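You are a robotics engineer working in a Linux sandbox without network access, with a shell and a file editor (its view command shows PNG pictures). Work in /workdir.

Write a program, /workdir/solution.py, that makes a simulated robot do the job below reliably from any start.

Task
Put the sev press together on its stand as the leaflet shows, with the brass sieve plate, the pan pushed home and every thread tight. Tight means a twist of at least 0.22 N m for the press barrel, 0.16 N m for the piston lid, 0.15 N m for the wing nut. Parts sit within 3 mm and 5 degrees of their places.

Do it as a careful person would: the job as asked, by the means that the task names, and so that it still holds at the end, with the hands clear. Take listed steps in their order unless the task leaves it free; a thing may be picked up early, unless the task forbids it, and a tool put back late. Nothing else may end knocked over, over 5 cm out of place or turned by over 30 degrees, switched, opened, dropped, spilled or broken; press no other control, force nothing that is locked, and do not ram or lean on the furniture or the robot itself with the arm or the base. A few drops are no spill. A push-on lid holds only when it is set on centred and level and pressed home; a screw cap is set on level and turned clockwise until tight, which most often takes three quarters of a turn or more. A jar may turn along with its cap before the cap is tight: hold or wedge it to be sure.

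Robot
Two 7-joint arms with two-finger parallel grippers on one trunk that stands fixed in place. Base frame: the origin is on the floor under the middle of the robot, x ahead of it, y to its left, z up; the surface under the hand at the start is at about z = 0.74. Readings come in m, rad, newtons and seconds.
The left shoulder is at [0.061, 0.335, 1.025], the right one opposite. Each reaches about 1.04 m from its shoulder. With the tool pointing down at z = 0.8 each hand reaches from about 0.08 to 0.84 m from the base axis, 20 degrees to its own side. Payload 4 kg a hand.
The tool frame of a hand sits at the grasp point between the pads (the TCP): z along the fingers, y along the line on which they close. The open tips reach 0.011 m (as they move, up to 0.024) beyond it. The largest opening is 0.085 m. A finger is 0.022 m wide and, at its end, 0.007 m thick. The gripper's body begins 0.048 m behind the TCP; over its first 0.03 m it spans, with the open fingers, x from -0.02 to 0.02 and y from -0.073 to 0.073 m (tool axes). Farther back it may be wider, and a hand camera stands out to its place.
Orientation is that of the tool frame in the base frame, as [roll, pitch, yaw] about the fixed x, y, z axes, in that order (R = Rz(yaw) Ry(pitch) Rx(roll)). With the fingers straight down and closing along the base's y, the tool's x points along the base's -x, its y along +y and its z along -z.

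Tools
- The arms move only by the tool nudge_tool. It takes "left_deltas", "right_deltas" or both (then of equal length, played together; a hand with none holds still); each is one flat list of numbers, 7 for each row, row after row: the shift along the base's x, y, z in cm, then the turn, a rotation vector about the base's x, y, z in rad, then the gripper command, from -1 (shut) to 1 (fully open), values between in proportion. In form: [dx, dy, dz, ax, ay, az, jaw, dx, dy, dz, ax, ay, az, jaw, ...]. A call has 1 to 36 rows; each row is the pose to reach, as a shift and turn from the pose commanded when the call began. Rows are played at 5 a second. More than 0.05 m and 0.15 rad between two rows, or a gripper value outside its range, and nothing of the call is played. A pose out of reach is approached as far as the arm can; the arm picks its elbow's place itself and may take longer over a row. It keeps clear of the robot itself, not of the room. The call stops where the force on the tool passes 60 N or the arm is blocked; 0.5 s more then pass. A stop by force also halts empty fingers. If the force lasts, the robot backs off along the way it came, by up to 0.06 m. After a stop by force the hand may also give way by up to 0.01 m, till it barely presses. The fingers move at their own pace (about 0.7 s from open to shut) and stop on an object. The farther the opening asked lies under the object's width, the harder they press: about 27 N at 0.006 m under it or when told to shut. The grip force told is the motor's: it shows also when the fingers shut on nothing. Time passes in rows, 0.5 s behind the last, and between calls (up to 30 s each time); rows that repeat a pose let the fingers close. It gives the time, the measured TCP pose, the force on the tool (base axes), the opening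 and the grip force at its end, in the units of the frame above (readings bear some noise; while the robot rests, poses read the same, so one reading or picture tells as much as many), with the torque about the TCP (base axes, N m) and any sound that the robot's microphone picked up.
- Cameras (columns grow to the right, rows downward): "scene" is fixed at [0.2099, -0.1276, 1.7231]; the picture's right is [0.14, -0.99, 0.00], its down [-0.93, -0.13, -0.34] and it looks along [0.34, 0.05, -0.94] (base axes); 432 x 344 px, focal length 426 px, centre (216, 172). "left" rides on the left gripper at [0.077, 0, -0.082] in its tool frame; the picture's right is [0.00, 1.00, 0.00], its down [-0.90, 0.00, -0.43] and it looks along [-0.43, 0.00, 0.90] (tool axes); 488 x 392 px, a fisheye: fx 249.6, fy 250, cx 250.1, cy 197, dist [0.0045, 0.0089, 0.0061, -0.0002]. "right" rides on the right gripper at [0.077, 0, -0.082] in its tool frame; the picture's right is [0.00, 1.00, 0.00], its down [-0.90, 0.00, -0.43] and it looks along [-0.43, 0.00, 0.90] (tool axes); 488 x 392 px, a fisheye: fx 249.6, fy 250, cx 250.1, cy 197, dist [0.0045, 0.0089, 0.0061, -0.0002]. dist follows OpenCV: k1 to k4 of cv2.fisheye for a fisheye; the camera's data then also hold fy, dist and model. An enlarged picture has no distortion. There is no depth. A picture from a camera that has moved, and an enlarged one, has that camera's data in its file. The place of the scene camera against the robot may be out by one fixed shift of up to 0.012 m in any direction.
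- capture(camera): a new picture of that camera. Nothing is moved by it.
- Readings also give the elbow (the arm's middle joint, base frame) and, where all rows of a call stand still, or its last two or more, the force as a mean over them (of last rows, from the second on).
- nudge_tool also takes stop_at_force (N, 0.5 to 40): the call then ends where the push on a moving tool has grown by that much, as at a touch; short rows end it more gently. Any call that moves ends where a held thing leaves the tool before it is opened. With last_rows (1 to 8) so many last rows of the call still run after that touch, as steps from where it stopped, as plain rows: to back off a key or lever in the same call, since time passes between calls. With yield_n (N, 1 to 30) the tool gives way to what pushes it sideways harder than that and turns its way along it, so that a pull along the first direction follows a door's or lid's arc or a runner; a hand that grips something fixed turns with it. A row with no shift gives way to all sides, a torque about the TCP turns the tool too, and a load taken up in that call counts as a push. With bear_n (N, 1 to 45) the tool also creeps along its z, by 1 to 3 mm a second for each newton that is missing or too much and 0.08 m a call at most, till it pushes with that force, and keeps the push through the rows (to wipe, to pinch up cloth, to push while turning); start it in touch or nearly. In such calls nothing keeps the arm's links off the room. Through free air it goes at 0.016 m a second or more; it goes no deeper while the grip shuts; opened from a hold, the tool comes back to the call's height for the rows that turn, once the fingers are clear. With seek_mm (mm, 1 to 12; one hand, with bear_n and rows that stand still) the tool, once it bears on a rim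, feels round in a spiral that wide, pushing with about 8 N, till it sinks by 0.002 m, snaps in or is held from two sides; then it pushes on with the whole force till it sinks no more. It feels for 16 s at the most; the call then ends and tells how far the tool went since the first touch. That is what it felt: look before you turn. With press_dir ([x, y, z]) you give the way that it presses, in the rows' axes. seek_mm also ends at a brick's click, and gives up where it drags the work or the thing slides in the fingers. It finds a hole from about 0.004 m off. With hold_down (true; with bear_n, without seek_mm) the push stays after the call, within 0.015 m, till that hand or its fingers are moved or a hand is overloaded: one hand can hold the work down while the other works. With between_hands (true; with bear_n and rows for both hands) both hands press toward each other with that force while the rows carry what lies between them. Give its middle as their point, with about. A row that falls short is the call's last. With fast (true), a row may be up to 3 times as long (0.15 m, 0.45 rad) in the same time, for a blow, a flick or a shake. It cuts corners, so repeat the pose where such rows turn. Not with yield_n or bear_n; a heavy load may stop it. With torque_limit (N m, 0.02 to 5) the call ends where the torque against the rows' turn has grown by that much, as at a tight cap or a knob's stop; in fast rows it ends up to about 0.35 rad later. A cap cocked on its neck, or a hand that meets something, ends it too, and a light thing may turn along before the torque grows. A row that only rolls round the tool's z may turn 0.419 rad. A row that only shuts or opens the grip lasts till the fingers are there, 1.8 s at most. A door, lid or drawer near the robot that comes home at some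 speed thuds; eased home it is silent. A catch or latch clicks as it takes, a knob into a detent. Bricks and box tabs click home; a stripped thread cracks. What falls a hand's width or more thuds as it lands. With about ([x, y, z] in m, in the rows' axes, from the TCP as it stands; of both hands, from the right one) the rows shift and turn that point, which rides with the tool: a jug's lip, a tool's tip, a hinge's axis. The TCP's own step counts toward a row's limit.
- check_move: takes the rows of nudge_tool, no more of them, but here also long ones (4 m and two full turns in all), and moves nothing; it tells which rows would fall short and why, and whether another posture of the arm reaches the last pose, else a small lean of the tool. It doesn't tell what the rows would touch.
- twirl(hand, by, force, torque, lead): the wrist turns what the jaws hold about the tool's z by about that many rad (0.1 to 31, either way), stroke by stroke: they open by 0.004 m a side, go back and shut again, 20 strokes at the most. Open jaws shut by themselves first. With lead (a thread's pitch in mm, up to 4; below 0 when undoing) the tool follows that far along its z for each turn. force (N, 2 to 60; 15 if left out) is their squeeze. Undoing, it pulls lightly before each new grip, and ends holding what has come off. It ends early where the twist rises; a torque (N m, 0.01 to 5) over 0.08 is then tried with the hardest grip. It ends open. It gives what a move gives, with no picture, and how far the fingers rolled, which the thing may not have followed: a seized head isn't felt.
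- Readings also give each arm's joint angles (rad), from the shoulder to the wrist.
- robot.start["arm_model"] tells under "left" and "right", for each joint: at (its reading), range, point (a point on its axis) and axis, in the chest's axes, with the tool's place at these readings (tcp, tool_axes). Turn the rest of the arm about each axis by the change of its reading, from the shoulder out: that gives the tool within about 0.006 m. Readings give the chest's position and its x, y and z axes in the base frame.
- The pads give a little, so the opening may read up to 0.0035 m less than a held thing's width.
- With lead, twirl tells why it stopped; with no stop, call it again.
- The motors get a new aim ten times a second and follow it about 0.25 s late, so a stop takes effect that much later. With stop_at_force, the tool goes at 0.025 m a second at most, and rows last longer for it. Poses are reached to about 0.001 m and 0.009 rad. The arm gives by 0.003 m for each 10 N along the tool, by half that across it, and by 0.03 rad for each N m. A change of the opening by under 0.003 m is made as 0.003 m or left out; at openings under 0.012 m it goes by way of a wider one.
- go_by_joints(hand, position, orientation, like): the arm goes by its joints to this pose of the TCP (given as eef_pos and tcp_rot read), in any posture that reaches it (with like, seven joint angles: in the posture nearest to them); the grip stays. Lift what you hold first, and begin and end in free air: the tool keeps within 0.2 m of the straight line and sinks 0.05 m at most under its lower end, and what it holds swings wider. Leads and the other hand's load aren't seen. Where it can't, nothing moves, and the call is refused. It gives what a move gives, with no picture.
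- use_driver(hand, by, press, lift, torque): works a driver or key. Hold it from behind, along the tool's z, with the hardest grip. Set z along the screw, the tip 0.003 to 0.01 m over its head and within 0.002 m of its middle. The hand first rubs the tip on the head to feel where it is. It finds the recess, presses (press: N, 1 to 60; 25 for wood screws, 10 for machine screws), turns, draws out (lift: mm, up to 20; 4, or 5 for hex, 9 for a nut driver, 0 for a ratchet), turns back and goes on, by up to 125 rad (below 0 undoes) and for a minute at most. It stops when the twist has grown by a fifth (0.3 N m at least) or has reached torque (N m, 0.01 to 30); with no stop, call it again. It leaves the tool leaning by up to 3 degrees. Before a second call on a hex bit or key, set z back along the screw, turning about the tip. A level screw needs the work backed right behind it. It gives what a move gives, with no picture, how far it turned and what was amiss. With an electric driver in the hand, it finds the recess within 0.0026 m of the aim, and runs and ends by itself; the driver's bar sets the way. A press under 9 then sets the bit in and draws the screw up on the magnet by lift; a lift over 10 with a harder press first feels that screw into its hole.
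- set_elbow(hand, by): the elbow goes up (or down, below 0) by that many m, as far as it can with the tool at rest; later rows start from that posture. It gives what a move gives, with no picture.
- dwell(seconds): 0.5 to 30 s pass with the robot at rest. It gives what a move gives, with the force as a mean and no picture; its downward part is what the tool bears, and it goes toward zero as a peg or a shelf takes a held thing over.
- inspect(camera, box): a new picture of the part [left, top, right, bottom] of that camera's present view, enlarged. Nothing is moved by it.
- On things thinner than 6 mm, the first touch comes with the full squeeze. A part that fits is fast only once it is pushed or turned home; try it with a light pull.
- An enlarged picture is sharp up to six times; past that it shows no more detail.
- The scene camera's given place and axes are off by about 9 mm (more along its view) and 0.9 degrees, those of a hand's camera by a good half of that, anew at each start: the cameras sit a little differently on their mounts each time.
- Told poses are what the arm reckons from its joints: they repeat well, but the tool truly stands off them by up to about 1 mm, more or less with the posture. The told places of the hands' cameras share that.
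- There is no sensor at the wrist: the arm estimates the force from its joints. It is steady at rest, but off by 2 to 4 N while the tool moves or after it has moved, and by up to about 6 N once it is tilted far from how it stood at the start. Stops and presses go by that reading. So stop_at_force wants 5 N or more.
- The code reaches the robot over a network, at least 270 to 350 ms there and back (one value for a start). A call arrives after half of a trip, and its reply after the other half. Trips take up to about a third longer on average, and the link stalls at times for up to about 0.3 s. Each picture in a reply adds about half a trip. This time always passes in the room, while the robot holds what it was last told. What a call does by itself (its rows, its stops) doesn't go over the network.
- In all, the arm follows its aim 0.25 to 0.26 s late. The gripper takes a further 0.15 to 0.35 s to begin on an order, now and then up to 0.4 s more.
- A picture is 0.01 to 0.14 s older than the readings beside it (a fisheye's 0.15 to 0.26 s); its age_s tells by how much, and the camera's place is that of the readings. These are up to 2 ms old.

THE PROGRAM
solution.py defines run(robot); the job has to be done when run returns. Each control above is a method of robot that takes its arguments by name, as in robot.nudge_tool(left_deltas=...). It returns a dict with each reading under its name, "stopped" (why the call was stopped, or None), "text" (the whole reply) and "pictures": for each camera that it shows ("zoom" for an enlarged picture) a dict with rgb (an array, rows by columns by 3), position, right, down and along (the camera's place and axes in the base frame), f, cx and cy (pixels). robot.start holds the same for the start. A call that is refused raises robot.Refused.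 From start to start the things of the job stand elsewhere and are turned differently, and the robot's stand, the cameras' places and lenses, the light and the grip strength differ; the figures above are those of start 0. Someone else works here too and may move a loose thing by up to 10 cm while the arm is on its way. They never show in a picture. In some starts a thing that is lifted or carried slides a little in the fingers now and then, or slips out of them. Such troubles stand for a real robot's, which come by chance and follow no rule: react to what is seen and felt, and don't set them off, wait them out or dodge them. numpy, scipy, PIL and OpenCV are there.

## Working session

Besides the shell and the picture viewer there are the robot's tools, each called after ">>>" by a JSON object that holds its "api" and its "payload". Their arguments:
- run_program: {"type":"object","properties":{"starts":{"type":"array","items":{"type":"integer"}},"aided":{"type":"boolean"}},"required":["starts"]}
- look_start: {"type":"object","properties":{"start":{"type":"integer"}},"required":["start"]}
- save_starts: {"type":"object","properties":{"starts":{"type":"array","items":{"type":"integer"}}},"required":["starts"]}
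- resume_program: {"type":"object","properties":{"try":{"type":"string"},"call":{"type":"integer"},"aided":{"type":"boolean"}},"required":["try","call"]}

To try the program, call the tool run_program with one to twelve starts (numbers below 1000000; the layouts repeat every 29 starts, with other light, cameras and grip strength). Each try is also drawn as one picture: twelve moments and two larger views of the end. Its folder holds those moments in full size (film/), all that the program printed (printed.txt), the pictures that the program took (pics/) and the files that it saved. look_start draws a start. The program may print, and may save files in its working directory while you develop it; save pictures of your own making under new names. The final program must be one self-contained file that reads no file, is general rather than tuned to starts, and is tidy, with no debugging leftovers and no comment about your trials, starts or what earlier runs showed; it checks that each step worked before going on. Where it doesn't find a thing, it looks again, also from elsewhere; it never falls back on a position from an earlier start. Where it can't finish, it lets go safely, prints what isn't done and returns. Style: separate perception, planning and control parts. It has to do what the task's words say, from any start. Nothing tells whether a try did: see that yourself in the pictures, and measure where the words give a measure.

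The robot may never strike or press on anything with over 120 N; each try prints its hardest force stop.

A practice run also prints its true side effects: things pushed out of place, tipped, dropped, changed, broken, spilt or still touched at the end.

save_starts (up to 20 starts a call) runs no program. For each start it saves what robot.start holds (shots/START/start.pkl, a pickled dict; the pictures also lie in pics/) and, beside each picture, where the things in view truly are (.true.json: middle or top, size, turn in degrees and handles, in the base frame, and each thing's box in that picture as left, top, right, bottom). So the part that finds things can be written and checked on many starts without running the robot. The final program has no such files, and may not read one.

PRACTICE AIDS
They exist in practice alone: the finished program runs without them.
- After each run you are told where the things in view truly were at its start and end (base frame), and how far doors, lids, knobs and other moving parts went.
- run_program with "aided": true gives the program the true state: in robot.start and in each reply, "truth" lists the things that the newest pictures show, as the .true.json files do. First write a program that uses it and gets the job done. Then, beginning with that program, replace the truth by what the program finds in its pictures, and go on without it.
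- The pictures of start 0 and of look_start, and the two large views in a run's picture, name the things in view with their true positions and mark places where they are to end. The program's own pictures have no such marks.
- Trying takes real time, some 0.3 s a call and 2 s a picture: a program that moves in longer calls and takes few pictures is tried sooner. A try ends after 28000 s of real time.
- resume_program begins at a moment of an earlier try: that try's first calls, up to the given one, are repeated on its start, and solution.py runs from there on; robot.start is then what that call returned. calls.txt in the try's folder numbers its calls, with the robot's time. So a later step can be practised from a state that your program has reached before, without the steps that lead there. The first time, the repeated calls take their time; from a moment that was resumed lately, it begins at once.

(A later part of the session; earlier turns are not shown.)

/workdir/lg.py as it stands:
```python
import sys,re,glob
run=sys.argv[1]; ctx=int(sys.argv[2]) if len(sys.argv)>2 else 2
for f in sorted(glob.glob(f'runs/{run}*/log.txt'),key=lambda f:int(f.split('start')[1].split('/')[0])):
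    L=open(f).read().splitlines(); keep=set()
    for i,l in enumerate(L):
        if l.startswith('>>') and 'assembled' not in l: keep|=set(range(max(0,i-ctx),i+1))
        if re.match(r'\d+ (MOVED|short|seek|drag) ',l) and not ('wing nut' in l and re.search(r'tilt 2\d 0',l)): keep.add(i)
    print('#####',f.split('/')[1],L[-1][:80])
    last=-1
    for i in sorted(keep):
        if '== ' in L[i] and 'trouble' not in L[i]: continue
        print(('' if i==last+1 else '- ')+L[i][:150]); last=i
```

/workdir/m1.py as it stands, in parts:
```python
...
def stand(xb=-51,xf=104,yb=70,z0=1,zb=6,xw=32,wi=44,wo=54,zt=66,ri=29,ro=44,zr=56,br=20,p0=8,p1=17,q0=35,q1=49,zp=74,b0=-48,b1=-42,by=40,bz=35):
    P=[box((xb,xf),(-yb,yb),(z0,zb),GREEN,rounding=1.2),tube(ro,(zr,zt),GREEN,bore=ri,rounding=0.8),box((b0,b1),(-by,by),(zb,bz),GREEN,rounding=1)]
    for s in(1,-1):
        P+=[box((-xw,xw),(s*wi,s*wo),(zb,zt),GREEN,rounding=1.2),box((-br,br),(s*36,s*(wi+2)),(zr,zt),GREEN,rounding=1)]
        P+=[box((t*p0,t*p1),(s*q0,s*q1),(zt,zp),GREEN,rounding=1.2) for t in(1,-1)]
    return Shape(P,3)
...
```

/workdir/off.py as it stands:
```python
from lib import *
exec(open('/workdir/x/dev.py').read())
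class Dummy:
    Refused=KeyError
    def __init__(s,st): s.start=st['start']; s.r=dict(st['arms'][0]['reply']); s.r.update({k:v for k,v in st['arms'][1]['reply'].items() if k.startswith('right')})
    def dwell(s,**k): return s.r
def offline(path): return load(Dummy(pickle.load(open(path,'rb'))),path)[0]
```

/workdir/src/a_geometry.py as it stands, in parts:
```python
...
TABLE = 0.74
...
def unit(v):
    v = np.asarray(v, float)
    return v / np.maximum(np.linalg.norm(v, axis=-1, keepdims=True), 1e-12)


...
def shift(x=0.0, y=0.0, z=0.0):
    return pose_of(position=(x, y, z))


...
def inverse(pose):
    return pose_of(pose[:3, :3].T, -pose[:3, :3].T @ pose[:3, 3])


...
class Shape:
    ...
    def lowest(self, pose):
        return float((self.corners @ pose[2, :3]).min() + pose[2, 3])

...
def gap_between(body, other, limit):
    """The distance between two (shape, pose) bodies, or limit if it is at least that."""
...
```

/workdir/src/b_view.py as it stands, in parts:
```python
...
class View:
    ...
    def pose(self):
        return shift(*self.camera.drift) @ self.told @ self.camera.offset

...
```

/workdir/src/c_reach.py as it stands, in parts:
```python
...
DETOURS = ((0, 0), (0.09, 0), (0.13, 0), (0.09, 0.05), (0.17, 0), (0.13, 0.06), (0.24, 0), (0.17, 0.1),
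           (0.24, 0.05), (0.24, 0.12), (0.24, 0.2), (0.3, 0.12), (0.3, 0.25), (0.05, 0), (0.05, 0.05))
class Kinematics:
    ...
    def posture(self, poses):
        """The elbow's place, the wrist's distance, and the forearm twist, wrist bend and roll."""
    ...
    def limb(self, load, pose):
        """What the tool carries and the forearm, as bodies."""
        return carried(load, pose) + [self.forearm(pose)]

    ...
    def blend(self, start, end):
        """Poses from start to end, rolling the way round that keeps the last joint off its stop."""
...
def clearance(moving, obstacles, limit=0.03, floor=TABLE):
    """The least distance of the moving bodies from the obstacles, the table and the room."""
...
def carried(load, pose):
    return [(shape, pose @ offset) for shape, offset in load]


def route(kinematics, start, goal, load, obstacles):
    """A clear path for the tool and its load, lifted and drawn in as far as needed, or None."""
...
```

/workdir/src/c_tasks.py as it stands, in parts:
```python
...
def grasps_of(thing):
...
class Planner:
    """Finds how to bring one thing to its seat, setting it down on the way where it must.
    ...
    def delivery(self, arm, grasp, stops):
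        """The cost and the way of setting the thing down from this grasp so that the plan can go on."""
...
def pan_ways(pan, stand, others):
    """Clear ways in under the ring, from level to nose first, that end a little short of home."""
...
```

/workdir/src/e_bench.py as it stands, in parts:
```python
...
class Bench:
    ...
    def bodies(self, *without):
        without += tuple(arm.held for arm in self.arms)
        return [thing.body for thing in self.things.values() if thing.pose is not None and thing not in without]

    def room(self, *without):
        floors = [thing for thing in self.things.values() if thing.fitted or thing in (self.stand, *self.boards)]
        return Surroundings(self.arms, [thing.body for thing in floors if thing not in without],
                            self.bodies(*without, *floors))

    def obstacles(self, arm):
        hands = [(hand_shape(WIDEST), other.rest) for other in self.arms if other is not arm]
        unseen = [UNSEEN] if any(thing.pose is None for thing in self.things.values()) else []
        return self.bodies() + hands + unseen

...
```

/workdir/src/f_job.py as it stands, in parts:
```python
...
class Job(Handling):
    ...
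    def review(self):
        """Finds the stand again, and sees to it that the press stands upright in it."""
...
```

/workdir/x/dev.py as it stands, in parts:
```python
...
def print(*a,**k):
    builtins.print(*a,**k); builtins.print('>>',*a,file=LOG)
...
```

```bash
cd /workdir && cat t10.py; ls runs/041_start6/*.pkl runs/041_start3/*.pkl; python lg.py 041_start6 3 | head -70; python lg.py 041_start3 3 | head -60
```

```text
import sys; sys.argv=['x']
from off import *
job=offline('runs/038_start0/448.pkl')
arm=job.active; nut=job.things['wing nut']
print(arm.side,arm.held.name,arm.pose.round(3))
pl=Planner(nut,job.room(nut),ways_down(SEATS['wing nut'],job.things['lid'].pose))
g=min(grasps_of(nut),key=lambda g:np.abs(g.tool-arm.grasp.tool).sum())
c,way=pl.delivery(arm,g,1); print(c,way[0].round(3))
goal=way[0]@inverse(arm.in_hand); print(goal.round(3))
k=arm.kinematics
print([clearance(k.limb(arm.load,p),job.obstacles(arm)) for p in (arm.pose,goal)], k.slack([arm.pose,goal]))
print(route(k,arm.pose,goal,arm.load,job.obstacles(arm)) is not None)
names=[t.name for t in job.things.values() if t is not nut]+['hand']
for p in (goal,way[0]@g.tool,way[1]@g.tool):
  for i,b in enumerate(k.limb(arm.load,p)):
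    print(i,[(n,round(gap_between(b,o,0.03)*1e3,1)) for n,o in zip(names,job.obstacles(arm)) if gap_between(b,o,0.03)<0.03], round(clearance([b],[])*1e3,1))
print(inverse(arm.in_hand).round(4),g.tool.round(4))
runs/041_start3/113.pkl
runs/041_start3/143.pkl
runs/041_start3/161.pkl
runs/041_start3/176.pkl
runs/041_start3/196.pkl
runs/041_start3/201.pkl
runs/041_start3/220.pkl
runs/041_start3/225.pkl
runs/041_start3/291.pkl
runs/041_start3/307.pkl
runs/041_start3/383.pkl
runs/041_start3/399.pkl
runs/041_start3/428.pkl
runs/041_start3/433.pkl
runs/041_start3/512.pkl
runs/041_start3/615.pkl
runs/041_start3/616.pkl
runs/041_start3/617.pkl
runs/041_start3/618.pkl
runs/041_start3/619.pkl
runs/041_start3/620.pkl
runs/041_start3/622.pkl
runs/041_start3/97.pkl
runs/041_start6/105.pkl
runs/041_start6/128.pkl
runs/041_start6/147.pkl
runs/041_start6/165.pkl
runs/041_start6/193.pkl
runs/041_start6/213.pkl
runs/041_start6/220.pkl
runs/041_start6/88.pkl
##### 041_start6 220 == end cpu 112 rss 337 clock 531.6
- 100 neighbour sieve plate 1.03
102 hover pan 1.07 at[659 329 771] tilt0 yaw177 err[-1  0  0] T0,-92 d[-0.2 -0.  -0. ] 0.0deg
104 grip 3.9mm 3.4mm [ 1.3 -1.  -0.8]
>> Trouble: there is no clear way for the left arm.
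- 119 plan pan 0 left c0.5 lean 0>0 w3 o25
125 hover pan 0.93 at[400 -80 761] tilt0 yaw57 err[-1  0  0] T0,147 d[-0.2  0.3 -0.1] 0.2deg
127 grip 3.9mm 3.4mm [ 1.4 -1.   1.3]
>> Trouble: there is no clear way for the left arm.
- 138 plan pan 0 left c0.5 lean 0>0 w3 o25
144 hover pan 0.91 at[400 -80 761] tilt0 yaw57 err[-1  0  0] T0,148 d[-0.7  0.4 -0.1] 0.2deg
146 grip 3.9mm 3.4mm [-0.1 -2.5 -0.1]
>> Trouble: there is no clear way for the left arm.
- 157 plan pan 0 left c0.5 lean 0>0 w3 o25
163 hover pan 0.96 at[399 -80 761] tilt0 yaw57 err[-1  0  0] T0,148 d[-0.3 -0.2 -0.1] 0.2deg
164 MOVED catch pan [-63.  23.   0.] yaw 148.00 149.00 tilt 0 0
>> Trouble: the fingers did not get hold of the pan.
165 == trouble cpu 96 rss 337 clock 400.6
168 examine pan 0.19 at[379 -65 788] tilt20 yaw-20 err[42 -8 27] T0,149 d[-21.   14.9  26.6] 81.5deg
>> Looking for the pan.
- 183 plan pan 0 left c0.5 lean 0>0 w3 o25
190 hover pan 0.99 at[336 -57 761] tilt0 yaw59 err[-1  0  0] T0,149 d[-1.4  0.3 -0.2] 0.2deg
192 grip 3.9mm 3.4mm [1.8 0.7 0.7]
>> Trouble: there is no clear way for the left arm.
- 204 plan pan 0 left c0.5 lean 0>0 w3 o25
210 hover pan 0.92 at[400 -80 761] tilt0 yaw59 err[-1  1  0] T0,149 d[-0.6  0.2 -0.1] 0.2deg
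212 grip 3.9mm 3.4mm [ 1.6 -2.  -0.1]
>> Trouble: there is no clear way for the left arm.
213 == trouble cpu 112 rss 337 clock 511.9
216 in hand pan 1.08 at[400 -80 785] tilt1 yaw58 err[ 0  0 -1] T0,148 d[-0.3  0.3 -0.6] 0.5deg
217 set down [ 0.3 -0.1  0.5]
>> Not done: pan, cup, sieve plate, barrel, lid, crank, wing nut.
##### 041_start3 622 == end cpu 195 rss 349 clock 1891.8
- 108 neighbour slot plate 1.17
110 hover pan 0.93 at[759 374 771] tilt0 yaw-180 err[ 0 -1  0] T0,-90 d[ 0.1 -0.1 -0. ] 0.0deg
112 grip 4.0mm 3.4mm [-0.5  0.5  1.5]
>> Trouble: there is no clear way for the left arm.
- 155 MOVED catch pan [ 3. 10.  0.] yaw -13.00 -13.00 tilt 0 0
155 push True -0.8mm
161 examine pan 0.47 at[646 122 770] tilt0 yaw-103 err[0 0 1] T0,-13 d[-0.   0.5  2.6] 0.1deg
161 misfit pan [-0.5 -0.1  2.6] 0.10
>> Trouble: the pan is not home.
- 219 MOVED brass sieve plate [  0.   1. -19.] yaw -102.00 -102.00 tilt 0 0
- 239 MOVED piston lid [ -8. -29.   0.] yaw -127.00 -106.00 tilt 90 90
- 240 MOVED piston lid [-2. -6.  0.] yaw -106.00 -106.00 tilt 90 90
- 312 plan lid 1 right c0.6 lean 56>35 w59 o81
317 neighbour wing nut 13.8mm
319 examine wing nut 53.1mm at[756 -50 764] tilt120 yaw44 err[143 219  17] T90,-54 d[ 3.5 13.9 -3.9] 77.1deg
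>> Looking for the wing nut.
- 464 set down [ 0.9 -0.   0.3]
465 MOVED wing nut [ 1. -8. -4.] yaw -150.00 -153.00 tilt 26 0
473 examine wing nut 0.37 at[454 233 757] tilt0 yaw27 err[2 1 7] T0,-153 d[ 0.7 -3.   6.4] 3.4deg
>> Looking for the wing nut.
- 510 seek -5.2mm 7, 1.339, 0.187]
- 615 examine wing nut 0.48 at[647 131 943] tilt0 yaw-89 err[-1 -1 -1] T0,-88 d[-0.2 -0.4 -0.3] 2.1deg
615 misfit wing nut [-0.4 -0.2 -0.3] 0.09
- >> Trouble: there is no clear way for the left arm.
615 == trouble cpu 192 rss 349 clock 1876.0
>> Trouble: there is no clear way for the left arm.
616 == trouble cpu 193 rss 349 clock 1879.5
>> Trouble: there is no clear way for the left arm.
617 == trouble cpu 193 rss 349 clock 1881.3
>> Trouble: there is no clear way for the left arm.
618 == trouble cpu 194 rss 349 clock 1883.0
>> Trouble: there is no clear way for the left arm.
619 == trouble cpu 195 rss 349 clock 1884.8
>> Trouble: there is no clear way for the left arm.
620 == trouble cpu 195 rss 349 clock 1886.6
>> Not done: the last check.
```

```bash
cd /workdir && cat src/a_geometry.py
```

```text
"""Assembles the sev press: pan, cup, sieve plate, barrel, lid, crank and wing nut on the stand.

The file has five parts: geometry (shapes of the things and the hand), perception (poses from
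pictures), planning (reach, clearance, grasps), control (arm moves) and the job itself.
Poses are 4 x 4 matrices in the base frame. Shapes are written in mm; all else is in m.
"""
import functools
import itertools
import math
from dataclasses import dataclass

import cv2
import numpy as np
from scipy.spatial.transform import Rotation

# ======================================================================================
# Geometry
# ======================================================================================

MM = 0.001
X, Y, Z = np.eye(3)
TABLE = 0.74
WIDEST = 0.085
MOUNT = np.array([[0, -0.90254, -0.43061, 0.077], [1, 0, 0, 0], [0, -0.43061, 0.90254, -0.082], [0, 0, 0, 1]])
DOWN = np.diag([-1.0, 1.0, -1.0, 1.0])
BRASS, STEEL, GREEN, RED, WOOD, BLACK, PAPER = range(7)


def unit(v):
    v = np.asarray(v, float)
    return v / np.maximum(np.linalg.norm(v, axis=-1, keepdims=True), 1e-12)


def wrap(angle, period=2 * np.pi):
    return (angle + period / 2) % period - period / 2


def pose_of(rotation=None, position=(0, 0, 0)):
    pose = np.eye(4)
    if rotation is not None:
        pose[:3, :3] = rotation
    pose[:3, 3] = position
    return pose


def shift(x=0.0, y=0.0, z=0.0):
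    return pose_of(position=(x, y, z))


def turn(rotvec, about=(0, 0, 0)):
    rotation = cv2.Rodrigues(np.asarray(rotvec, float))[0]
    return pose_of(rotation, np.asarray(about) - rotation @ about)


def inverse(pose):
    return pose_of(pose[:3, :3].T, -pose[:3, :3].T @ pose[:3, 3])


def apply(pose, points):
    return np.asarray(points) @ pose[:3, :3].T + pose[:3, 3]


def rotvec_between(start, end):
    """The turn, about base axes, that takes one pose's axes to the other's."""
    return Rotation.from_matrix(end[:3, :3] @ start[:3, :3].T).as_rotvec()


def swing(a, b):
    """The shortest turn that takes direction a to direction b."""
    normal = np.cross(a, b)
    return unit(normal) * angle_between(a, b)


def angle_between(a, b):
    return float(np.arctan2(np.linalg.norm(np.cross(a, b)), np.dot(a, b)))


def heading(vector):
    return float(np.arctan2(vector[1], vector[0]))


def level(angle):
    return np.array([np.cos(angle), np.sin(angle), 0.0])


def circle(radius, centre=(0, 0), sides=None):
    angles = np.linspace(0, 2 * np.pi, sides or (36 if radius > 12 else 20), endpoint=False)
    return np.column_stack([np.cos(angles), np.sin(angles)]) * radius + centre


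def rectangle(x, y, corner=0.0):
    centres = [(x[1] - corner, y[1] - corner), (x[0] + corner, y[1] - corner),
               (x[0] + corner, y[0] + corner), (x[1] - corner, y[0] + corner)]
    arc = np.linspace(0, np.pi / 2, 5) if corner else [0.0]
    return np.array([centre + corner * level(k * np.pi / 2 + a)[:2]
                     for k, centre in enumerate(centres) for a in arc])


class Prism:
    """A convex outline (counter-clockwise, mm) drawn out along z, with an optional hole."""

    def __init__(self, outline, z, material, hole=None, rounding=0.4, frame=None):
        self.outline = np.asarray(outline, float) * MM
        self.hole = None if hole is None else np.asarray(hole, float) * MM
        self.z = np.asarray(z, float) * MM
        self.material = material
        self.rounding = rounding * MM
        self.frame = np.eye(4) if frame is None else frame
        caps = np.array([[0, 0, -1, -self.z[0]], [0, 0, 1, self.z[1]]])
        self.planes = self._placed(np.vstack([self._sides(self.outline), caps]))
        self.hole_planes = None if hole is None else self._placed(self._sides(self.hole))
        self.corners = apply(self.frame, [[*p, z] for z in self.z for p in self.outline])

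    @staticmethod
    def _sides(outline):
        along = unit(np.roll(outline, -1, axis=0) - outline)
        normals = np.column_stack([along[:, 1], -along[:, 0], np.zeros(len(along))])
        return np.column_stack([normals, np.sum(normals[:, :2] * outline, axis=1)])

    def _placed(self, planes):
        normals = planes[:, :3] @ self.frame[:3, :3].T
        return np.column_stack([normals, planes[:, 3] + normals @ self.frame[:3, 3]])

    def distance(self, points):
        """A lower bound of each point's distance from the body; negative inside."""
        gap = (points @ self.planes[:, :3].T - self.planes[:, 3]).max(axis=1)
        if self.hole is None:
            return gap
        inner = (points @ self.hole_planes[:, :3].T - self.hole_planes[:, 3]).max(axis=1)
        return np.maximum(gap, -inner)

    def entry(self, eye, rays):
        """How far each ray from the eye runs before it meets the body (inf for a miss)."""
        near, far = self._span(self.planes, eye, rays)
        if self.hole is not None:
            hole_near, hole_far = self._span(self.hole_planes, eye, rays)
            near = np.where((hole_near <= near) & (near < hole_far), hole_far, near)
        return np.where((near < far) & (far > 0), near, np.inf)

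    @staticmethod
    def _span(planes, eye, rays):
        rate = rays @ planes[:, :3].T + 1e-12
        reach = (planes[:, 3] - planes[:, :3] @ eye) / rate
        return (np.where(rate < 0, reach, -np.inf).max(axis=1),
                np.where(rate > 0, reach, np.inf).min(axis=1))

    def edges(self, step):
        """Samples along all edges: point, tangent and the normals of the two faces."""
        rows = []
        heights = self.z[0] + self._spread(self.z[1] - self.z[0], step)
        for outline, sign in ((self.outline, 1), (self.hole, -1)):
            if outline is None:
                continue
            normals = sign * self._sides(outline)[:, :3]
            legs = np.roll(outline, -1, axis=0) - outline
            ends = np.cumsum(np.linalg.norm(legs, axis=1))
            for run in self._spread(ends[-1], step):
                k = np.searchsorted(ends, run)
                along = unit(legs[k])
                point = outline[k] + legs[k] - (ends[k] - run) * along
                rows += [[*point, z, *along, 0, *normals[k], *cap]
                         for z, cap in zip(self.z, (-Z, Z))]
            if sign > 0:
                rows += [[*point, z, *Z, *normals[k], *normals[k - 1]]
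                         for k, point in enumerate(outline) for z in heights]
        rows = np.array(rows).reshape(-1, 4, 3) @ self.frame[:3, :3].T
        rows[:, 0] += self.frame[:3, 3]
        return rows

    @staticmethod
    def _spread(length, step):
        count = int(length / step + 1.0137)
        return (np.arange(count) + 0.5) * length / count


def box(x, y, z, material, **options):
    return Prism(rectangle(sorted(x), sorted(y)), z, material, **options)


def tube(radius, z, material, bore=0.0, centre=(0, 0), **options):
    hole = circle(bore, centre) if bore else None
    return Prism(circle(radius, centre), z, material, hole, **options)


@dataclass
class Edges:
    """Edge samples of a shape that one eye can see, in the shape's frame."""
    points: np.ndarray
    across: np.ndarray
    material: np.ndarray
    outline: np.ndarray
    contour: np.ndarray
    index: np.ndarray

    def take(self, chosen):
        return Edges(*(values[chosen] for values in vars(self).values()))


class Shape:
    """A rigid union of prisms."""

    def __init__(self, prisms, step=2.0):
        self.prisms = prisms
        self.step = step * MM
        samples, owners = [], []
        for k, prism in enumerate(prisms):
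            rows = prism.edges(self.step)
            buried = np.zeros(len(rows), bool)
            for other in prisms[:k] + prisms[k + 1:]:
                for a, b in ((1, -1), (-1, 1)):
                    probe = rows[:, 0] + 0.15 * MM * (a * rows[:, 2] + b * rows[:, 3])
                    buried |= other.distance(probe) < 0
            samples.append(rows[~buried])
            owners += [k] * len(samples[-1])
        self.points, self.tangents, self.face_a, self.face_b = np.vstack(samples).transpose(1, 0, 2)
        self.material = np.array([prism.material for prism in prisms])[owners]
        self.rounding = np.array([prism.rounding for prism in prisms])[owners, None]
        self.corners = np.vstack([prism.corners for prism in prisms])
        self.low, self.high = self.corners.min(axis=0), self.corners.max(axis=0)
        self.centre = (self.low + self.high) / 2
        self.radius = np.linalg.norm(self.corners - self.centre, axis=1).max()
        spaced = np.unique(np.round(self.points / (4 * MM)), axis=0, return_index=True)[1]
        self.probes = np.vstack([self.points[spaced], self.corners])

    def distance(self, points):
        return np.min([prism.distance(points) for prism in self.prisms], axis=0)

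    def entry(self, eye, rays):
        return np.min([prism.entry(eye, rays) for prism in self.prisms], axis=0)

    def lowest(self, pose):
        return float((self.corners @ pose[2, :3]).min() + pose[2, 3])

    def seen_from(self, eye, every=1):
        """The edges that face the eye and that the shape itself does not hide."""
        rays = self.points - eye
        front_a = np.sum(rays * self.face_a, axis=1) < 0
        front_b = np.sum(rays * self.face_b, axis=1) < 0
        bend = np.sum(self.face_a * self.face_b, axis=1)
        index = np.flatnonzero((front_a != front_b) | (front_a & front_b & (bend < 0.7)))[::every]
        contour = (front_a != front_b)[index]
        outward = self.face_a[index] + self.face_b[index]
        across = unit(np.cross(self.tangents[index], rays[index]))
        across *= np.where(np.sum(across * outward, axis=1) < 0, -1, 1)[:, None]
        bulge = np.where(contour[:, None], across, unit(outward))
        points = self.points[index] + self.rounding[index] * (bulge - outward / (1 + bend[index, None]))
        probes = self.points[index] + 0.25 * MM * bulge - eye
        depth = np.linalg.norm(probes, axis=1)
        hit = self.entry(eye, probes / depth[:, None])
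        edges = Edges(points, across, self.material[index], contour & np.isinf(hit), contour, index)
        return edges.take(hit > depth - 0.3 * MM)


def gap_between(body, other, limit):
    """The distance between two (shape, pose) bodies, or limit if it is at least that."""
    relative = inverse(other[1]) @ body[1]
    apart = np.linalg.norm(apply(relative, body[0].centre) - other[0].centre)
    if apart > body[0].radius + other[0].radius + limit:
        return limit
    for moved, fixed, pose in ((body[0], other[0], relative), (other[0], body[0], inverse(relative))):
        points = apply(pose, moved.probes)
        near = np.all((points > fixed.low - limit) & (points < fixed.high + limit), axis=1)
        if near.any():
            limit = min(limit, float(fixed.distance(points[near]).min()))
    return limit
```

```bash
cd /workdir && cat > t11.py <<'E'
import sys; a=sys.argv[1:]; sys.argv=['x']
from off import *
def why(job,arm,start,goal):
    k=arm.kinematics; load=arm.load; obstacles=job.obstacles(arm)
    names=[t.name for t in job.things.values() if t is not arm.held and t.pose is not None]+['hand','unseen']
    def near(p): return [(i,n,round(gap_between(b,o,0.03)*1e3,1)) for i,b in enumerate(k.limb(load,p)) for n,o in zip(names,obstacles) if gap_between(b,o,0.03)<0.021]+[(i,'room',round(clearance([b],[])*1e3,1)) for i,b in enumerate(k.limb(load,p)) if clearance([b],[])<.021]
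    print('start',start[:3,3],near(start),k.slack([start]),[round(float(x),2) for x in k.posture(start)[1:]])
    print('goal',goal[:3,3],near(goal),k.slack([goal]),[round(float(x),2) for x in k.posture(goal)[1:]])
    gaps = np.array([clearance(k.limb(load, pose), obstacles) for pose in (start, goal)])
    slack = min(0.0, *k.slack([start, goal])) - 0.004
    floors = [min(shape.lowest(pose) for shape, pose in carried(load, end)) for end in (start, goal)]
    def via(pose, rise, pull):
        inward = unit((k.shoulder - pose[:3, 3]) * [1, 1, 0])
        return shift(*(pull * inward + max(rise, 0) * Z)) @ pose
    for height, pull in DETOURS:
        stops = [via(pose, TABLE + height - floor, pull) for pose, floor in zip((start, goal), floors)]
        stops = [start] + [stop for stop, end in zip(stops, (start, goal)) if not np.allclose(stop, end)] + [goal]
        path = np.concatenate([k.blend(a, b) for a, b in itertools.pairwise(stops)])
        s=k.slack(path)
        away = np.linalg.norm(path[:, None, :3, 3] - [start[:3, 3], goal[:3, 3]], axis=-1)
        needed = np.minimum(0.02, (gaps - 0.3 * np.abs(gaps) - 0.001 + 0.15 * away).min(axis=1))
        c=np.array([clearance(k.limb(load, pose), obstacles, 0.021) for pose in path])-needed
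        j=c.argmin(); i=s.argmin()
        print(height,pull,len(path),'slack',i,round(s[i]-slack,3),[round(float(x),2) for x in k.posture(path[i])[1:]],'clr',j,round(c[j]*1e3,1),near(path[j]) if c[j]<0 else '')
if a[0]=='3':
    job=offline('runs/041_start3/616.pkl'); arm=job.active
    why(job,arm,arm.pose,arm.rest)
else:
    job=offline(a[1]); arm=job.active; pan=job.things['pan']
    ways=pan_ways(pan.shape, job.stand.pose, job.bodies(pan, job.stand))
    g=min(grasps_of(pan),key=lambda g:np.abs(g.tool-arm.grasp.tool).sum())
    pl=Planner(pan,job.room(pan),ways); c,way=pl.delivery(arm,g,0); print(c,len(ways))
    why(job,arm,arm.pose,way[0]@inverse(arm.in_hand))
E
python t11.py 3; python t11.py 6 runs/041_start6/128.pkl;  python t11.py 6 runs/041_start3/113.pkl
```

```text
start [0.6778 0.1996 1.0929] [] [-0.0131] [0.73, 0.01, 2.05, 0.06]
goal [0.42 0.38 1.06] [] [0.0581] [0.5, -0.0, 1.34, 0.14]
0 0 11 slack 0 0.027 [0.71, 0.01, 1.82, 0.05] clr 0 1.0 
0.09 0 11 slack 0 0.027 [0.71, 0.01, 1.82, 0.05] clr 0 1.0 
0.13 0 11 slack 0 0.027 [0.71, 0.01, 1.82, 0.05] clr 0 1.0 
0.09 0.05 15 slack 0 0.025 [0.71, 0.01, 1.84, 0.06] clr 0 1.0 
0.17 0 11 slack 0 0.027 [0.71, 0.01, 1.82, 0.05] clr 0 1.0 
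0.13 0.06 16 slack 0 0.027 [0.71, 0.01, 1.82, 0.05] clr 0 1.0 
0.24 0 11 slack 0 0.027 [0.71, 0.01, 1.82, 0.05] clr 0 1.0 
0.17 0.1 18 slack 0 0.025 [0.71, 0.01, 1.84, 0.06] clr 0 1.0 
0.24 0.05 15 slack 0 0.025 [0.71, 0.01, 1.84, 0.06] clr 0 1.0 
0.24 0.12 19 slack 0 0.025 [0.71, 0.01, 1.84, 0.06] clr 0 1.0 
0.24 0.2 24 slack 0 0.027 [0.71, 0.01, 1.82, 0.05] clr 0 1.0 
0.3 0.12 20 slack 0 0.025 [0.71, 0.01, 1.84, 0.06] clr 0 1.0 
0.3 0.25 28 slack 0 0.027 [0.71, 0.01, 1.83, 0.05] clr 0 1.0 
0.05 0 11 slack 0 0.027 [0.71, 0.01, 1.82, 0.05] clr 0 1.0 
0.05 0.05 15 slack 0 0.025 [0.71, 0.01, 1.84, 0.06] clr 0 1.0 
0.22727716330819125 3
start [ 0.4271 -0.0381  0.8176] [] [0.0443] [0.53, 0.01, 0.84, -0.22]
goal [0.6829 0.0427 0.8301] [(1, 'stand', 5.0)] [0.0294] [0.69, 0.0, 1.35, 1.3]
0 0 11 slack 10 0.033 [0.69, 0.0, 1.35, 1.3] clr 5 -25.2 [(0, 'stand', 0.3), (1, 'stand', -5.2)]
0.09 0 16 slack 13 0.024 [0.7, 0.0, 1.46, 1.3] clr 8 -3.7 [(1, 'stand', 16.3)]
0.13 0 18 slack 14 0.014 [0.71, 0.0, 1.58, 1.3] clr 16 -0.9 [(1, 'stand', 6.1)]
0.09 0.05 17 slack 16 0.033 [0.69, 0.0, 1.35, 1.3] clr 15 -10.9 [(1, 'stand', -4.9)]
0.17 0 21 slack 15 0.001 [0.73, 0.0, 1.74, 1.3] clr 19 -1.3 [(1, 'stand', 5.0)]
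0.13 0.06 19 slack 18 0.033 [0.69, 0.0, 1.35, 1.3] clr 17 -8.4 [(1, 'stand', -1.9)]
0.24 0 26 slack 18 -0.025 [0.75, 0.0, 2.0, 1.3] clr 24 -0.7 [(1, 'stand', 6.1)]
0.17 0.1 23 slack 22 0.033 [0.69, 0.0, 1.35, 1.3] clr 21 -9.2 [(1, 'stand', -2.6)]
0.24 0.05 26 slack 18 0.02 [0.71, 0.0, 1.71, 1.3] clr 24 -2.6 [(1, 'stand', 4.3)]
0.24 0.12 28 slack 27 0.033 [0.69, 0.0, 1.35, 1.3] clr 26 -6.1 [(1, 'stand', 0.8)]
0.24 0.2 31 slack 9 0.032 [0.45, 0.0, 1.22, -0.22] clr 29 -10.9 [(1, 'stand', -4.2)]
0.3 0.12 31 slack 20 0.027 [0.68, 0.0, 1.69, 1.3] clr 29 -4.9 [(1, 'stand', 1.8)]
0.3 0.25 36 slack 10 0.032 [0.45, 0.0, 1.28, -0.22] clr 34 -9.4 [(1, 'stand', -2.5)]
0.05 0 13 slack 11 0.032 [0.7, 0.0, 1.37, 1.3] clr 5 -25.4 [(0, 'stand', 4.9), (1, 'stand', -5.4)]
0.05 0.05 15 slack 14 0.033 [0.69, 0.0, 1.35, 1.3] clr 6 -25.4 [(0, 'stand', 0.3), (1, 'stand', -5.4)]
0.1795863739869877 3
start [0.7084 0.3748 0.8284] [] [0.0635] [0.66, -0.0, 1.22, 1.65]
goal [ 0.6132 -0.0168  0.8297] [(1, 'stand', 5.0)] [0.0614] [0.66, -0.0, 1.22, -0.33]
0 0 14 slack 13 0.065 [0.66, -0.0, 1.22, -0.33] clr 8 -25.7 [(0, 'stand', 5.8), (1, 'stand', -5.7), (1, 'sieve plate', 20.1)]
0.09 0 18 slack 15 0.055 [0.67, -0.0, 1.33, -0.33] clr 11 -2.9 [(1, 'stand', 17.1)]
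0.13 0 21 slack 17 0.044 [0.68, -0.0, 1.43, -0.33] clr 19 -0.9 [(1, 'stand', 6.1)]
0.09 0.05 19 slack 18 0.065 [0.66, -0.0, 1.22, -0.33] clr 17 -6.4 [(1, 'stand', -0.4)]
0.17 0 24 slack 18 0.032 [0.7, -0.0, 1.55, -0.33] clr 22 -1.3 [(1, 'stand', 5.1)]
0.13 0.06 21 slack 20 0.065 [0.66, -0.0, 1.22, -0.33] clr 19 -5.3 [(1, 'stand', 1.2)]
0.24 0 28 slack 20 0.004 [0.72, -0.0, 1.82, -0.33] clr 26 -0.7 [(1, 'stand', 6.1)]
0.17 0.1 25 slack 24 0.065 [0.66, -0.0, 1.22, -0.33] clr 23 -6.1 [(1, 'stand', 0.5)]
0.24 0.05 27 slack 19 0.037 [0.68, -0.0, 1.59, -0.33] clr 25 -2.5 [(1, 'stand', 4.4)]
0.24 0.12 29 slack 7 0.053 [0.62, -0.0, 1.43, 1.65] clr 27 -5.7 [(1, 'stand', 1.2)]
0.24 0.2 33 slack 9 0.065 [0.55, -0.0, 1.31, 1.65] clr 31 -7.9 [(1, 'stand', -1.1)]
0.3 0.12 33 slack 22 0.034 [0.65, -0.0, 1.62, -0.33] clr 31 -4.6 [(1, 'stand', 2.2)]
0.3 0.25 38 slack 12 0.051 [0.55, -0.0, 1.45, 1.65] clr 36 -7.7 [(1, 'stand', -0.7)]
0.05 0 16 slack 14 0.064 [0.66, -0.0, 1.24, -0.33] clr 9 -25.7 [(0, 'stand', 9.4), (1, 'stand', -5.7)]
0.05 0.05 17 slack 16 0.065 [0.66, -0.0, 1.22, -0.33] clr 9 -25.4 [(0, 'stand', 1.0), (1, 'stand', -5.4)]
```

```bash
cd /workdir && cat >> t11.py <<'E'
if a[0]=='3':
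    print('=====')
    job=offline('runs/041_start3/615.pkl'); arm=job.active
    def go(arm,goal,opening=None):
        print(arm.side,route(arm.kinematics,arm.pose,goal,arm.load,job.obstacles(arm)) is not None)
        why(job,arm,arm.rest,goal); raise SystemExit
    job.go=go
    job.review()
E
python t11.py 3 | sed -n '/=====/,$p'; sed -n 1,400p src/b_view.py | grep -n "^def \|^class \|    def " 
```

```text
=====
left False
start [0.42 0.38 1.06] [] [0.0581] [0.5, -0.0, 1.34, 0.14]
goal [0.6527 0.0635 0.8983] [(0, 'crank', 19.8)] [0.0117] [0.71, 0.15, 1.67, 0.82]
0 0 15 slack 14 0.016 [0.71, 0.15, 1.67, 0.82] clr 12 -35.8 [(0, 'barrel', 16.0), (0, 'crank', -15.8), (0, 'lid', -4.8), (0, 'wing nut', -11.2)]
0.09 0 15 slack 14 0.016 [0.71, 0.15, 1.67, 0.82] clr 12 -35.8 [(0, 'barrel', 16.0), (0, 'crank', -15.8), (0, 'lid', -4.8), (0, 'wing nut', -11.2)]
0.13 0 15 slack 14 0.016 [0.71, 0.15, 1.67, 0.82] clr 12 -35.8 [(0, 'barrel', 16.0), (0, 'crank', -15.8), (0, 'lid', -4.8), (0, 'wing nut', -11.2)]
0.09 0.05 18 slack 17 0.016 [0.71, 0.15, 1.67, 0.82] clr 14 -25.2 [(0, 'barrel', 6.8), (0, 'crank', -5.2), (0, 'lid', -0.2), (0, 'wing nut', -7.5)]
0.17 0 16 slack 13 0.007 [0.72, 0.15, 1.78, 0.84] clr 11 -23.0 [(0, 'crank', -3.0), (0, 'lid', -3.9), (0, 'wing nut', -3.3)]
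0.13 0.06 20 slack 19 0.016 [0.71, 0.15, 1.67, 0.82] clr 16 -28.3 [(0, 'barrel', 2.9), (0, 'crank', -8.3), (0, 'lid', -0.6), (0, 'wing nut', 0.1)]
0.24 0 18 slack 13 -0.017 [0.75, 0.17, 2.09, 0.89] clr 15 -1.1 [(0, 'crank', 18.9)]
0.17 0.1 21 slack 20 0.016 [0.71, 0.15, 1.67, 0.82] clr 16 -30.8 [(0, 'crank', -10.8), (0, 'wing nut', 17.2)]
0.24 0.05 19 slack 18 0.016 [0.71, 0.15, 1.67, 0.82] clr 15 -17.7 [(0, 'crank', 2.3), (0, 'wing nut', 11.4)]
0.24 0.12 23 slack 22 0.016 [0.71, 0.15, 1.67, 0.82] clr 20 -19.1 [(0, 'crank', 0.9), (0, 'lid', 17.9), (0, 'wing nut', 6.5)]
0.24 0.2 28 slack 27 0.016 [0.71, 0.15, 1.67, 0.82] clr 23 -23.3 [(0, 'crank', -3.3), (0, 'wing nut', 21.0)]
0.3 0.12 25 slack 24 0.016 [0.71, 0.15, 1.67, 0.82] clr 22 -16.9 [(0, 'crank', 3.1), (0, 'lid', 20.7), (0, 'wing nut', 10.3)]
0.3 0.25 32 slack 31 0.016 [0.71, 0.15, 1.67, 0.82] clr 27 -21.8 [(0, 'crank', -1.8)]
0.05 0 15 slack 14 0.016 [0.71, 0.15, 1.67, 0.82] clr 12 -35.8 [(0, 'barrel', 16.0), (0, 'crank', -15.8), (0, 'lid', -4.8), (0, 'wing nut', -11.2)]
0.05 0.05 18 slack 17 0.016 [0.71, 0.15, 1.67, 0.82] clr 14 -25.2 [(0, 'barrel', 6.8), (0, 'crank', -5.2), (0, 'lid', -0.2), (0, 'wing nut', -7.5)]
11:class Camera:
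15:    def __init__(self):
21:    def compare(self, picture, tool):
25:    def balance(self, rgb):
33:def ramp(values, low, high):
37:class View:
40:    def __init__(self, picture, camera, opening=None):
52:    def rgb(self):
56:    def pose(self):
60:    def tool(self):
65:    def eye(self):
68:    def project(self, points):
77:    def inside(self, pixels, margin=3):
83:    def sees(self, points, others=()):
94:    def pixels_per_metre(self, point):
98:    def share(self, material):
118:    def slopes(self, blur):
127:    def ridges(self, blur):
135:def blur_step(blur):
140:def edge_response(gx, gy, nx, ny):
145:def sample(image, pixels):
152:class Matches:
161:    def residuals(self, pose, width):
170:    def jacobian(self, pose, pivot):
176:def colour_step(material, inner, outer):
183:def match_edges(view, shape, pose, reach, others=(), every=1):
215:def stepped(pose, step, pivot):
219:def refine(shape, pose, views, reaches, others=(), spread=LOOSE, axes=np.eye(3), cameras=(), anchors=()):
258:def agreement(shape, pose, views, others=(), width=0.7 * MM):
271:def outline_from(shape, direction):
277:def scan(view, shape, poses, offsets, cell):
301:def best_places(shape, poses, views, offsets, cell):
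312:def grid(radius, cell, heights=None):
317:def search(thing, views, middle, radius, cell, heights, count):
330:def tipped(thing, views, pose, cell):
337:def sightings(thing, views, area):
359:def laid_flat(thing, pose):
368:def polish(thing, views, pose, others=(), reaches=(2.5, 1.5, 1.2)):
381:def recognise(thing, views, middle, others=(), radius=0.016):
394:def buried(body, others):
```

```bash
cd /workdir && grep -n "pan" runs/041_start1/log.txt | sed -n 1,60p | cut -c1-170; ls runs/041_start1/ | head -80; cat runs/041_start1/calls.txt | sed -n 105,125p | cut -c1-220
```

```text
1:54 examine pan 0.47 at[659 225 771] tilt0 yaw180 err[0 0 0] T0,-90
11:93 examine pan 0.50 at[659 225 770] tilt0 yaw180 err[ 0  0 -1] T0,-90 d[-0.1 -0.1 -0.4] 0.2deg
12:93 plan pan 0 left c1.1 lean 15>23 w3 o25
16:98 hover pan 1.53 at[659 225 771] tilt0 yaw180 err[0 0 0] T0,-90 d[0.2 0.1 0.1] 0.1deg
18:104 in hand pan 1.18 at[ 672 -127  818] tilt18 yaw-73 err[0 1 0] T19,17 d[ 0.5  0.2 -0.3] 0.2deg
20:>> Trouble: the pan caught on the stand.
22:111 in hand pan 1.01 at[399  -1 801] tilt18 yaw-163 err[-1 -1  0] T18,-73 d[-0.5 -0.1 -0.2] 0.5deg
24:113 MOVED catch pan [ -4.  -1. -15.] yaw -73.00 -72.00 tilt 18 0
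25:118 examine pan 0.45 at[396  -1 759] tilt0 yaw-162 err[-1  0 -2] T0,-72 d[ 2.   1.2 -2.2] 0.9deg
26:118 plan pan 0 right c0.8 lean 0>18 w3 o25
27:125 hover pan 0.97 at[398  -1 761] tilt0 yaw-163 err[1 0 0] T0,-72 d[ 1.5 -0.1 -0.1] 0.1deg
29:131 in hand pan 1.05 at[ 672 -128  818] tilt18 yaw-74 err[0 0 0] T18,17 d[0.4 0.2 0.5] 0.8deg
31:>> Trouble: the pan caught on the stand.
33:139 in hand pan 0.96 at[400  -1 801] tilt19 yaw-42 err[ 0 -1  0] T19,48 d[ 0.1 -0.1 -0.4] 1.8deg
35:141 MOVED catch pan [  3.  -2. -15.] yaw 47.00 47.00 tilt 18 0
36:147 examine pan 0.42 at[403  -3 761] tilt0 yaw-44 err[ 0 -1  0] T0,47 d[-2.9  2.   0.1] 0.5deg
37:147 plan pan 0 right c0.6 lean 0>18 w3 o25
38:153 hover pan 1.06 at[403  -3 761] tilt0 yaw-43 err[ 0 -1  0] T0,47 d[ 0.1  0.1 -0.1] 0.2deg
40:159 in hand pan 0.89 at[ 671 -128  817] tilt18 yaw-73 err[ 0 -1 -1] T18,17 d[-0.3 -0.7 -1. ] 0.8deg
42:167 == pan on cpu 96 rss 327 clock 441.6
43:171 examine pan 0.43 at[649 -52 770] tilt0 yaw-73 err[ 0 -1  1] T0,17 d[0.8 0.2 1.8] 0.5deg
44:175 MOVED catch pan [-3.  9.  0.] yaw 17.00 17.00 tilt 0 0
46:181 examine pan 0.52 at[646 -42 770] tilt0 yaw-73 err[0 0 1] T0,17 d[0.5 0.5 1.8] 0.4deg
47:181 misfit pan [-0.4  0.7  1.8] 0.28
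48:181 == pan cpu 103 rss 332 clock 476.2
189:616 examine pan 0.49 at[646 -43 770] tilt0 yaw-73 err[ 0 -1  1] T0,17 d[-1.5 -0.8 -0.1] 0.8deg
190:616 misfit pan [-0.1 -1.   1.7] 67.8mm
107.pkl
135.pkl
167.pkl
181.pkl
202.pkl
207.pkl
227.pkl
232.pkl
273.pkl
289.pkl
370.pkl
386.pkl
416.pkl
420.pkl
497.pkl
601.pkl
625.pkl
87.pkl
calls.txt
film
film.png
log.txt
pics
printed.txt
solution.py
v104_base0.jpg
v104_inhand0.jpg
v111_inhand0.jpg
v118_examine0.jpg
v118_examine1.jpg
v125_hover0.jpg
v131_base0.jpg
v131_inhand0.jpg
v139_inhand0.jpg
v147_examine0.jpg
v147_examine1.jpg
v153_hover0.jpg
v159_base0.jpg
v159_inhand0.jpg
v171_examine0.jpg
v171_examine1.jpg
v181_examine0.jpg
v181_examine1.jpg
v186_examine0.jpg
v186_examine1.jpg
v193_hover0.jpg
v198_base0.jpg
v198_inhand0.jpg
v207_examine0.jpg
v207_examine1.jpg
v211_examine0.jpg
v211_examine1.jpg
v218_hover0.jpg
v223_base0.jpg
v223_inhand0.jpg
v236_examine0.jpg
v236_examine1.jpg
v243_hover0.jpg
v251_inhand0.jpg
v259_examine0.jpg
v259_examine1.jpg
v264_hover0.jpg
v269_base0.jpg
v269_inhand0.jpg
v277_examine0.jpg
v277_examine1.jpg
v289_examine0.jpg
v289_examine1.jpg
v291_examine0.jpg
v306_examine0.jpg
v306_examine1.jpg
v311_examine0.jpg
v311_examine1.jpg
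v316_hover0.jpg
v322_inhand0.jpg
v329_examine0.jpg
v329_examine1.jpg
v336_hover0.jpg
v346_inhand0.jpg
v353_examine0.jpg
105 285.9 s nudge_tool
106 290.0 s nudge_tool
107 291.9 s nudge_tool
108 294.2 s nudge_tool
109 299.1 s nudge_tool
110 302.0 s nudge_tool
111 302.3 s inspect
112 308.6 s nudge_tool
113 310.3 s nudge_tool
114 312.3 s nudge_tool
115 315.2 s nudge_tool
116 315.5 s inspect
117 321.1 s nudge_tool
118 321.4 s inspect
119 328.1 s nudge_tool
120 329.9 s nudge_tool
121 333.8 s nudge_tool
122 335.4 s nudge_tool
123 335.8 s capture
124 336.9 s nudge_tool
125 337.2 s inspect
```

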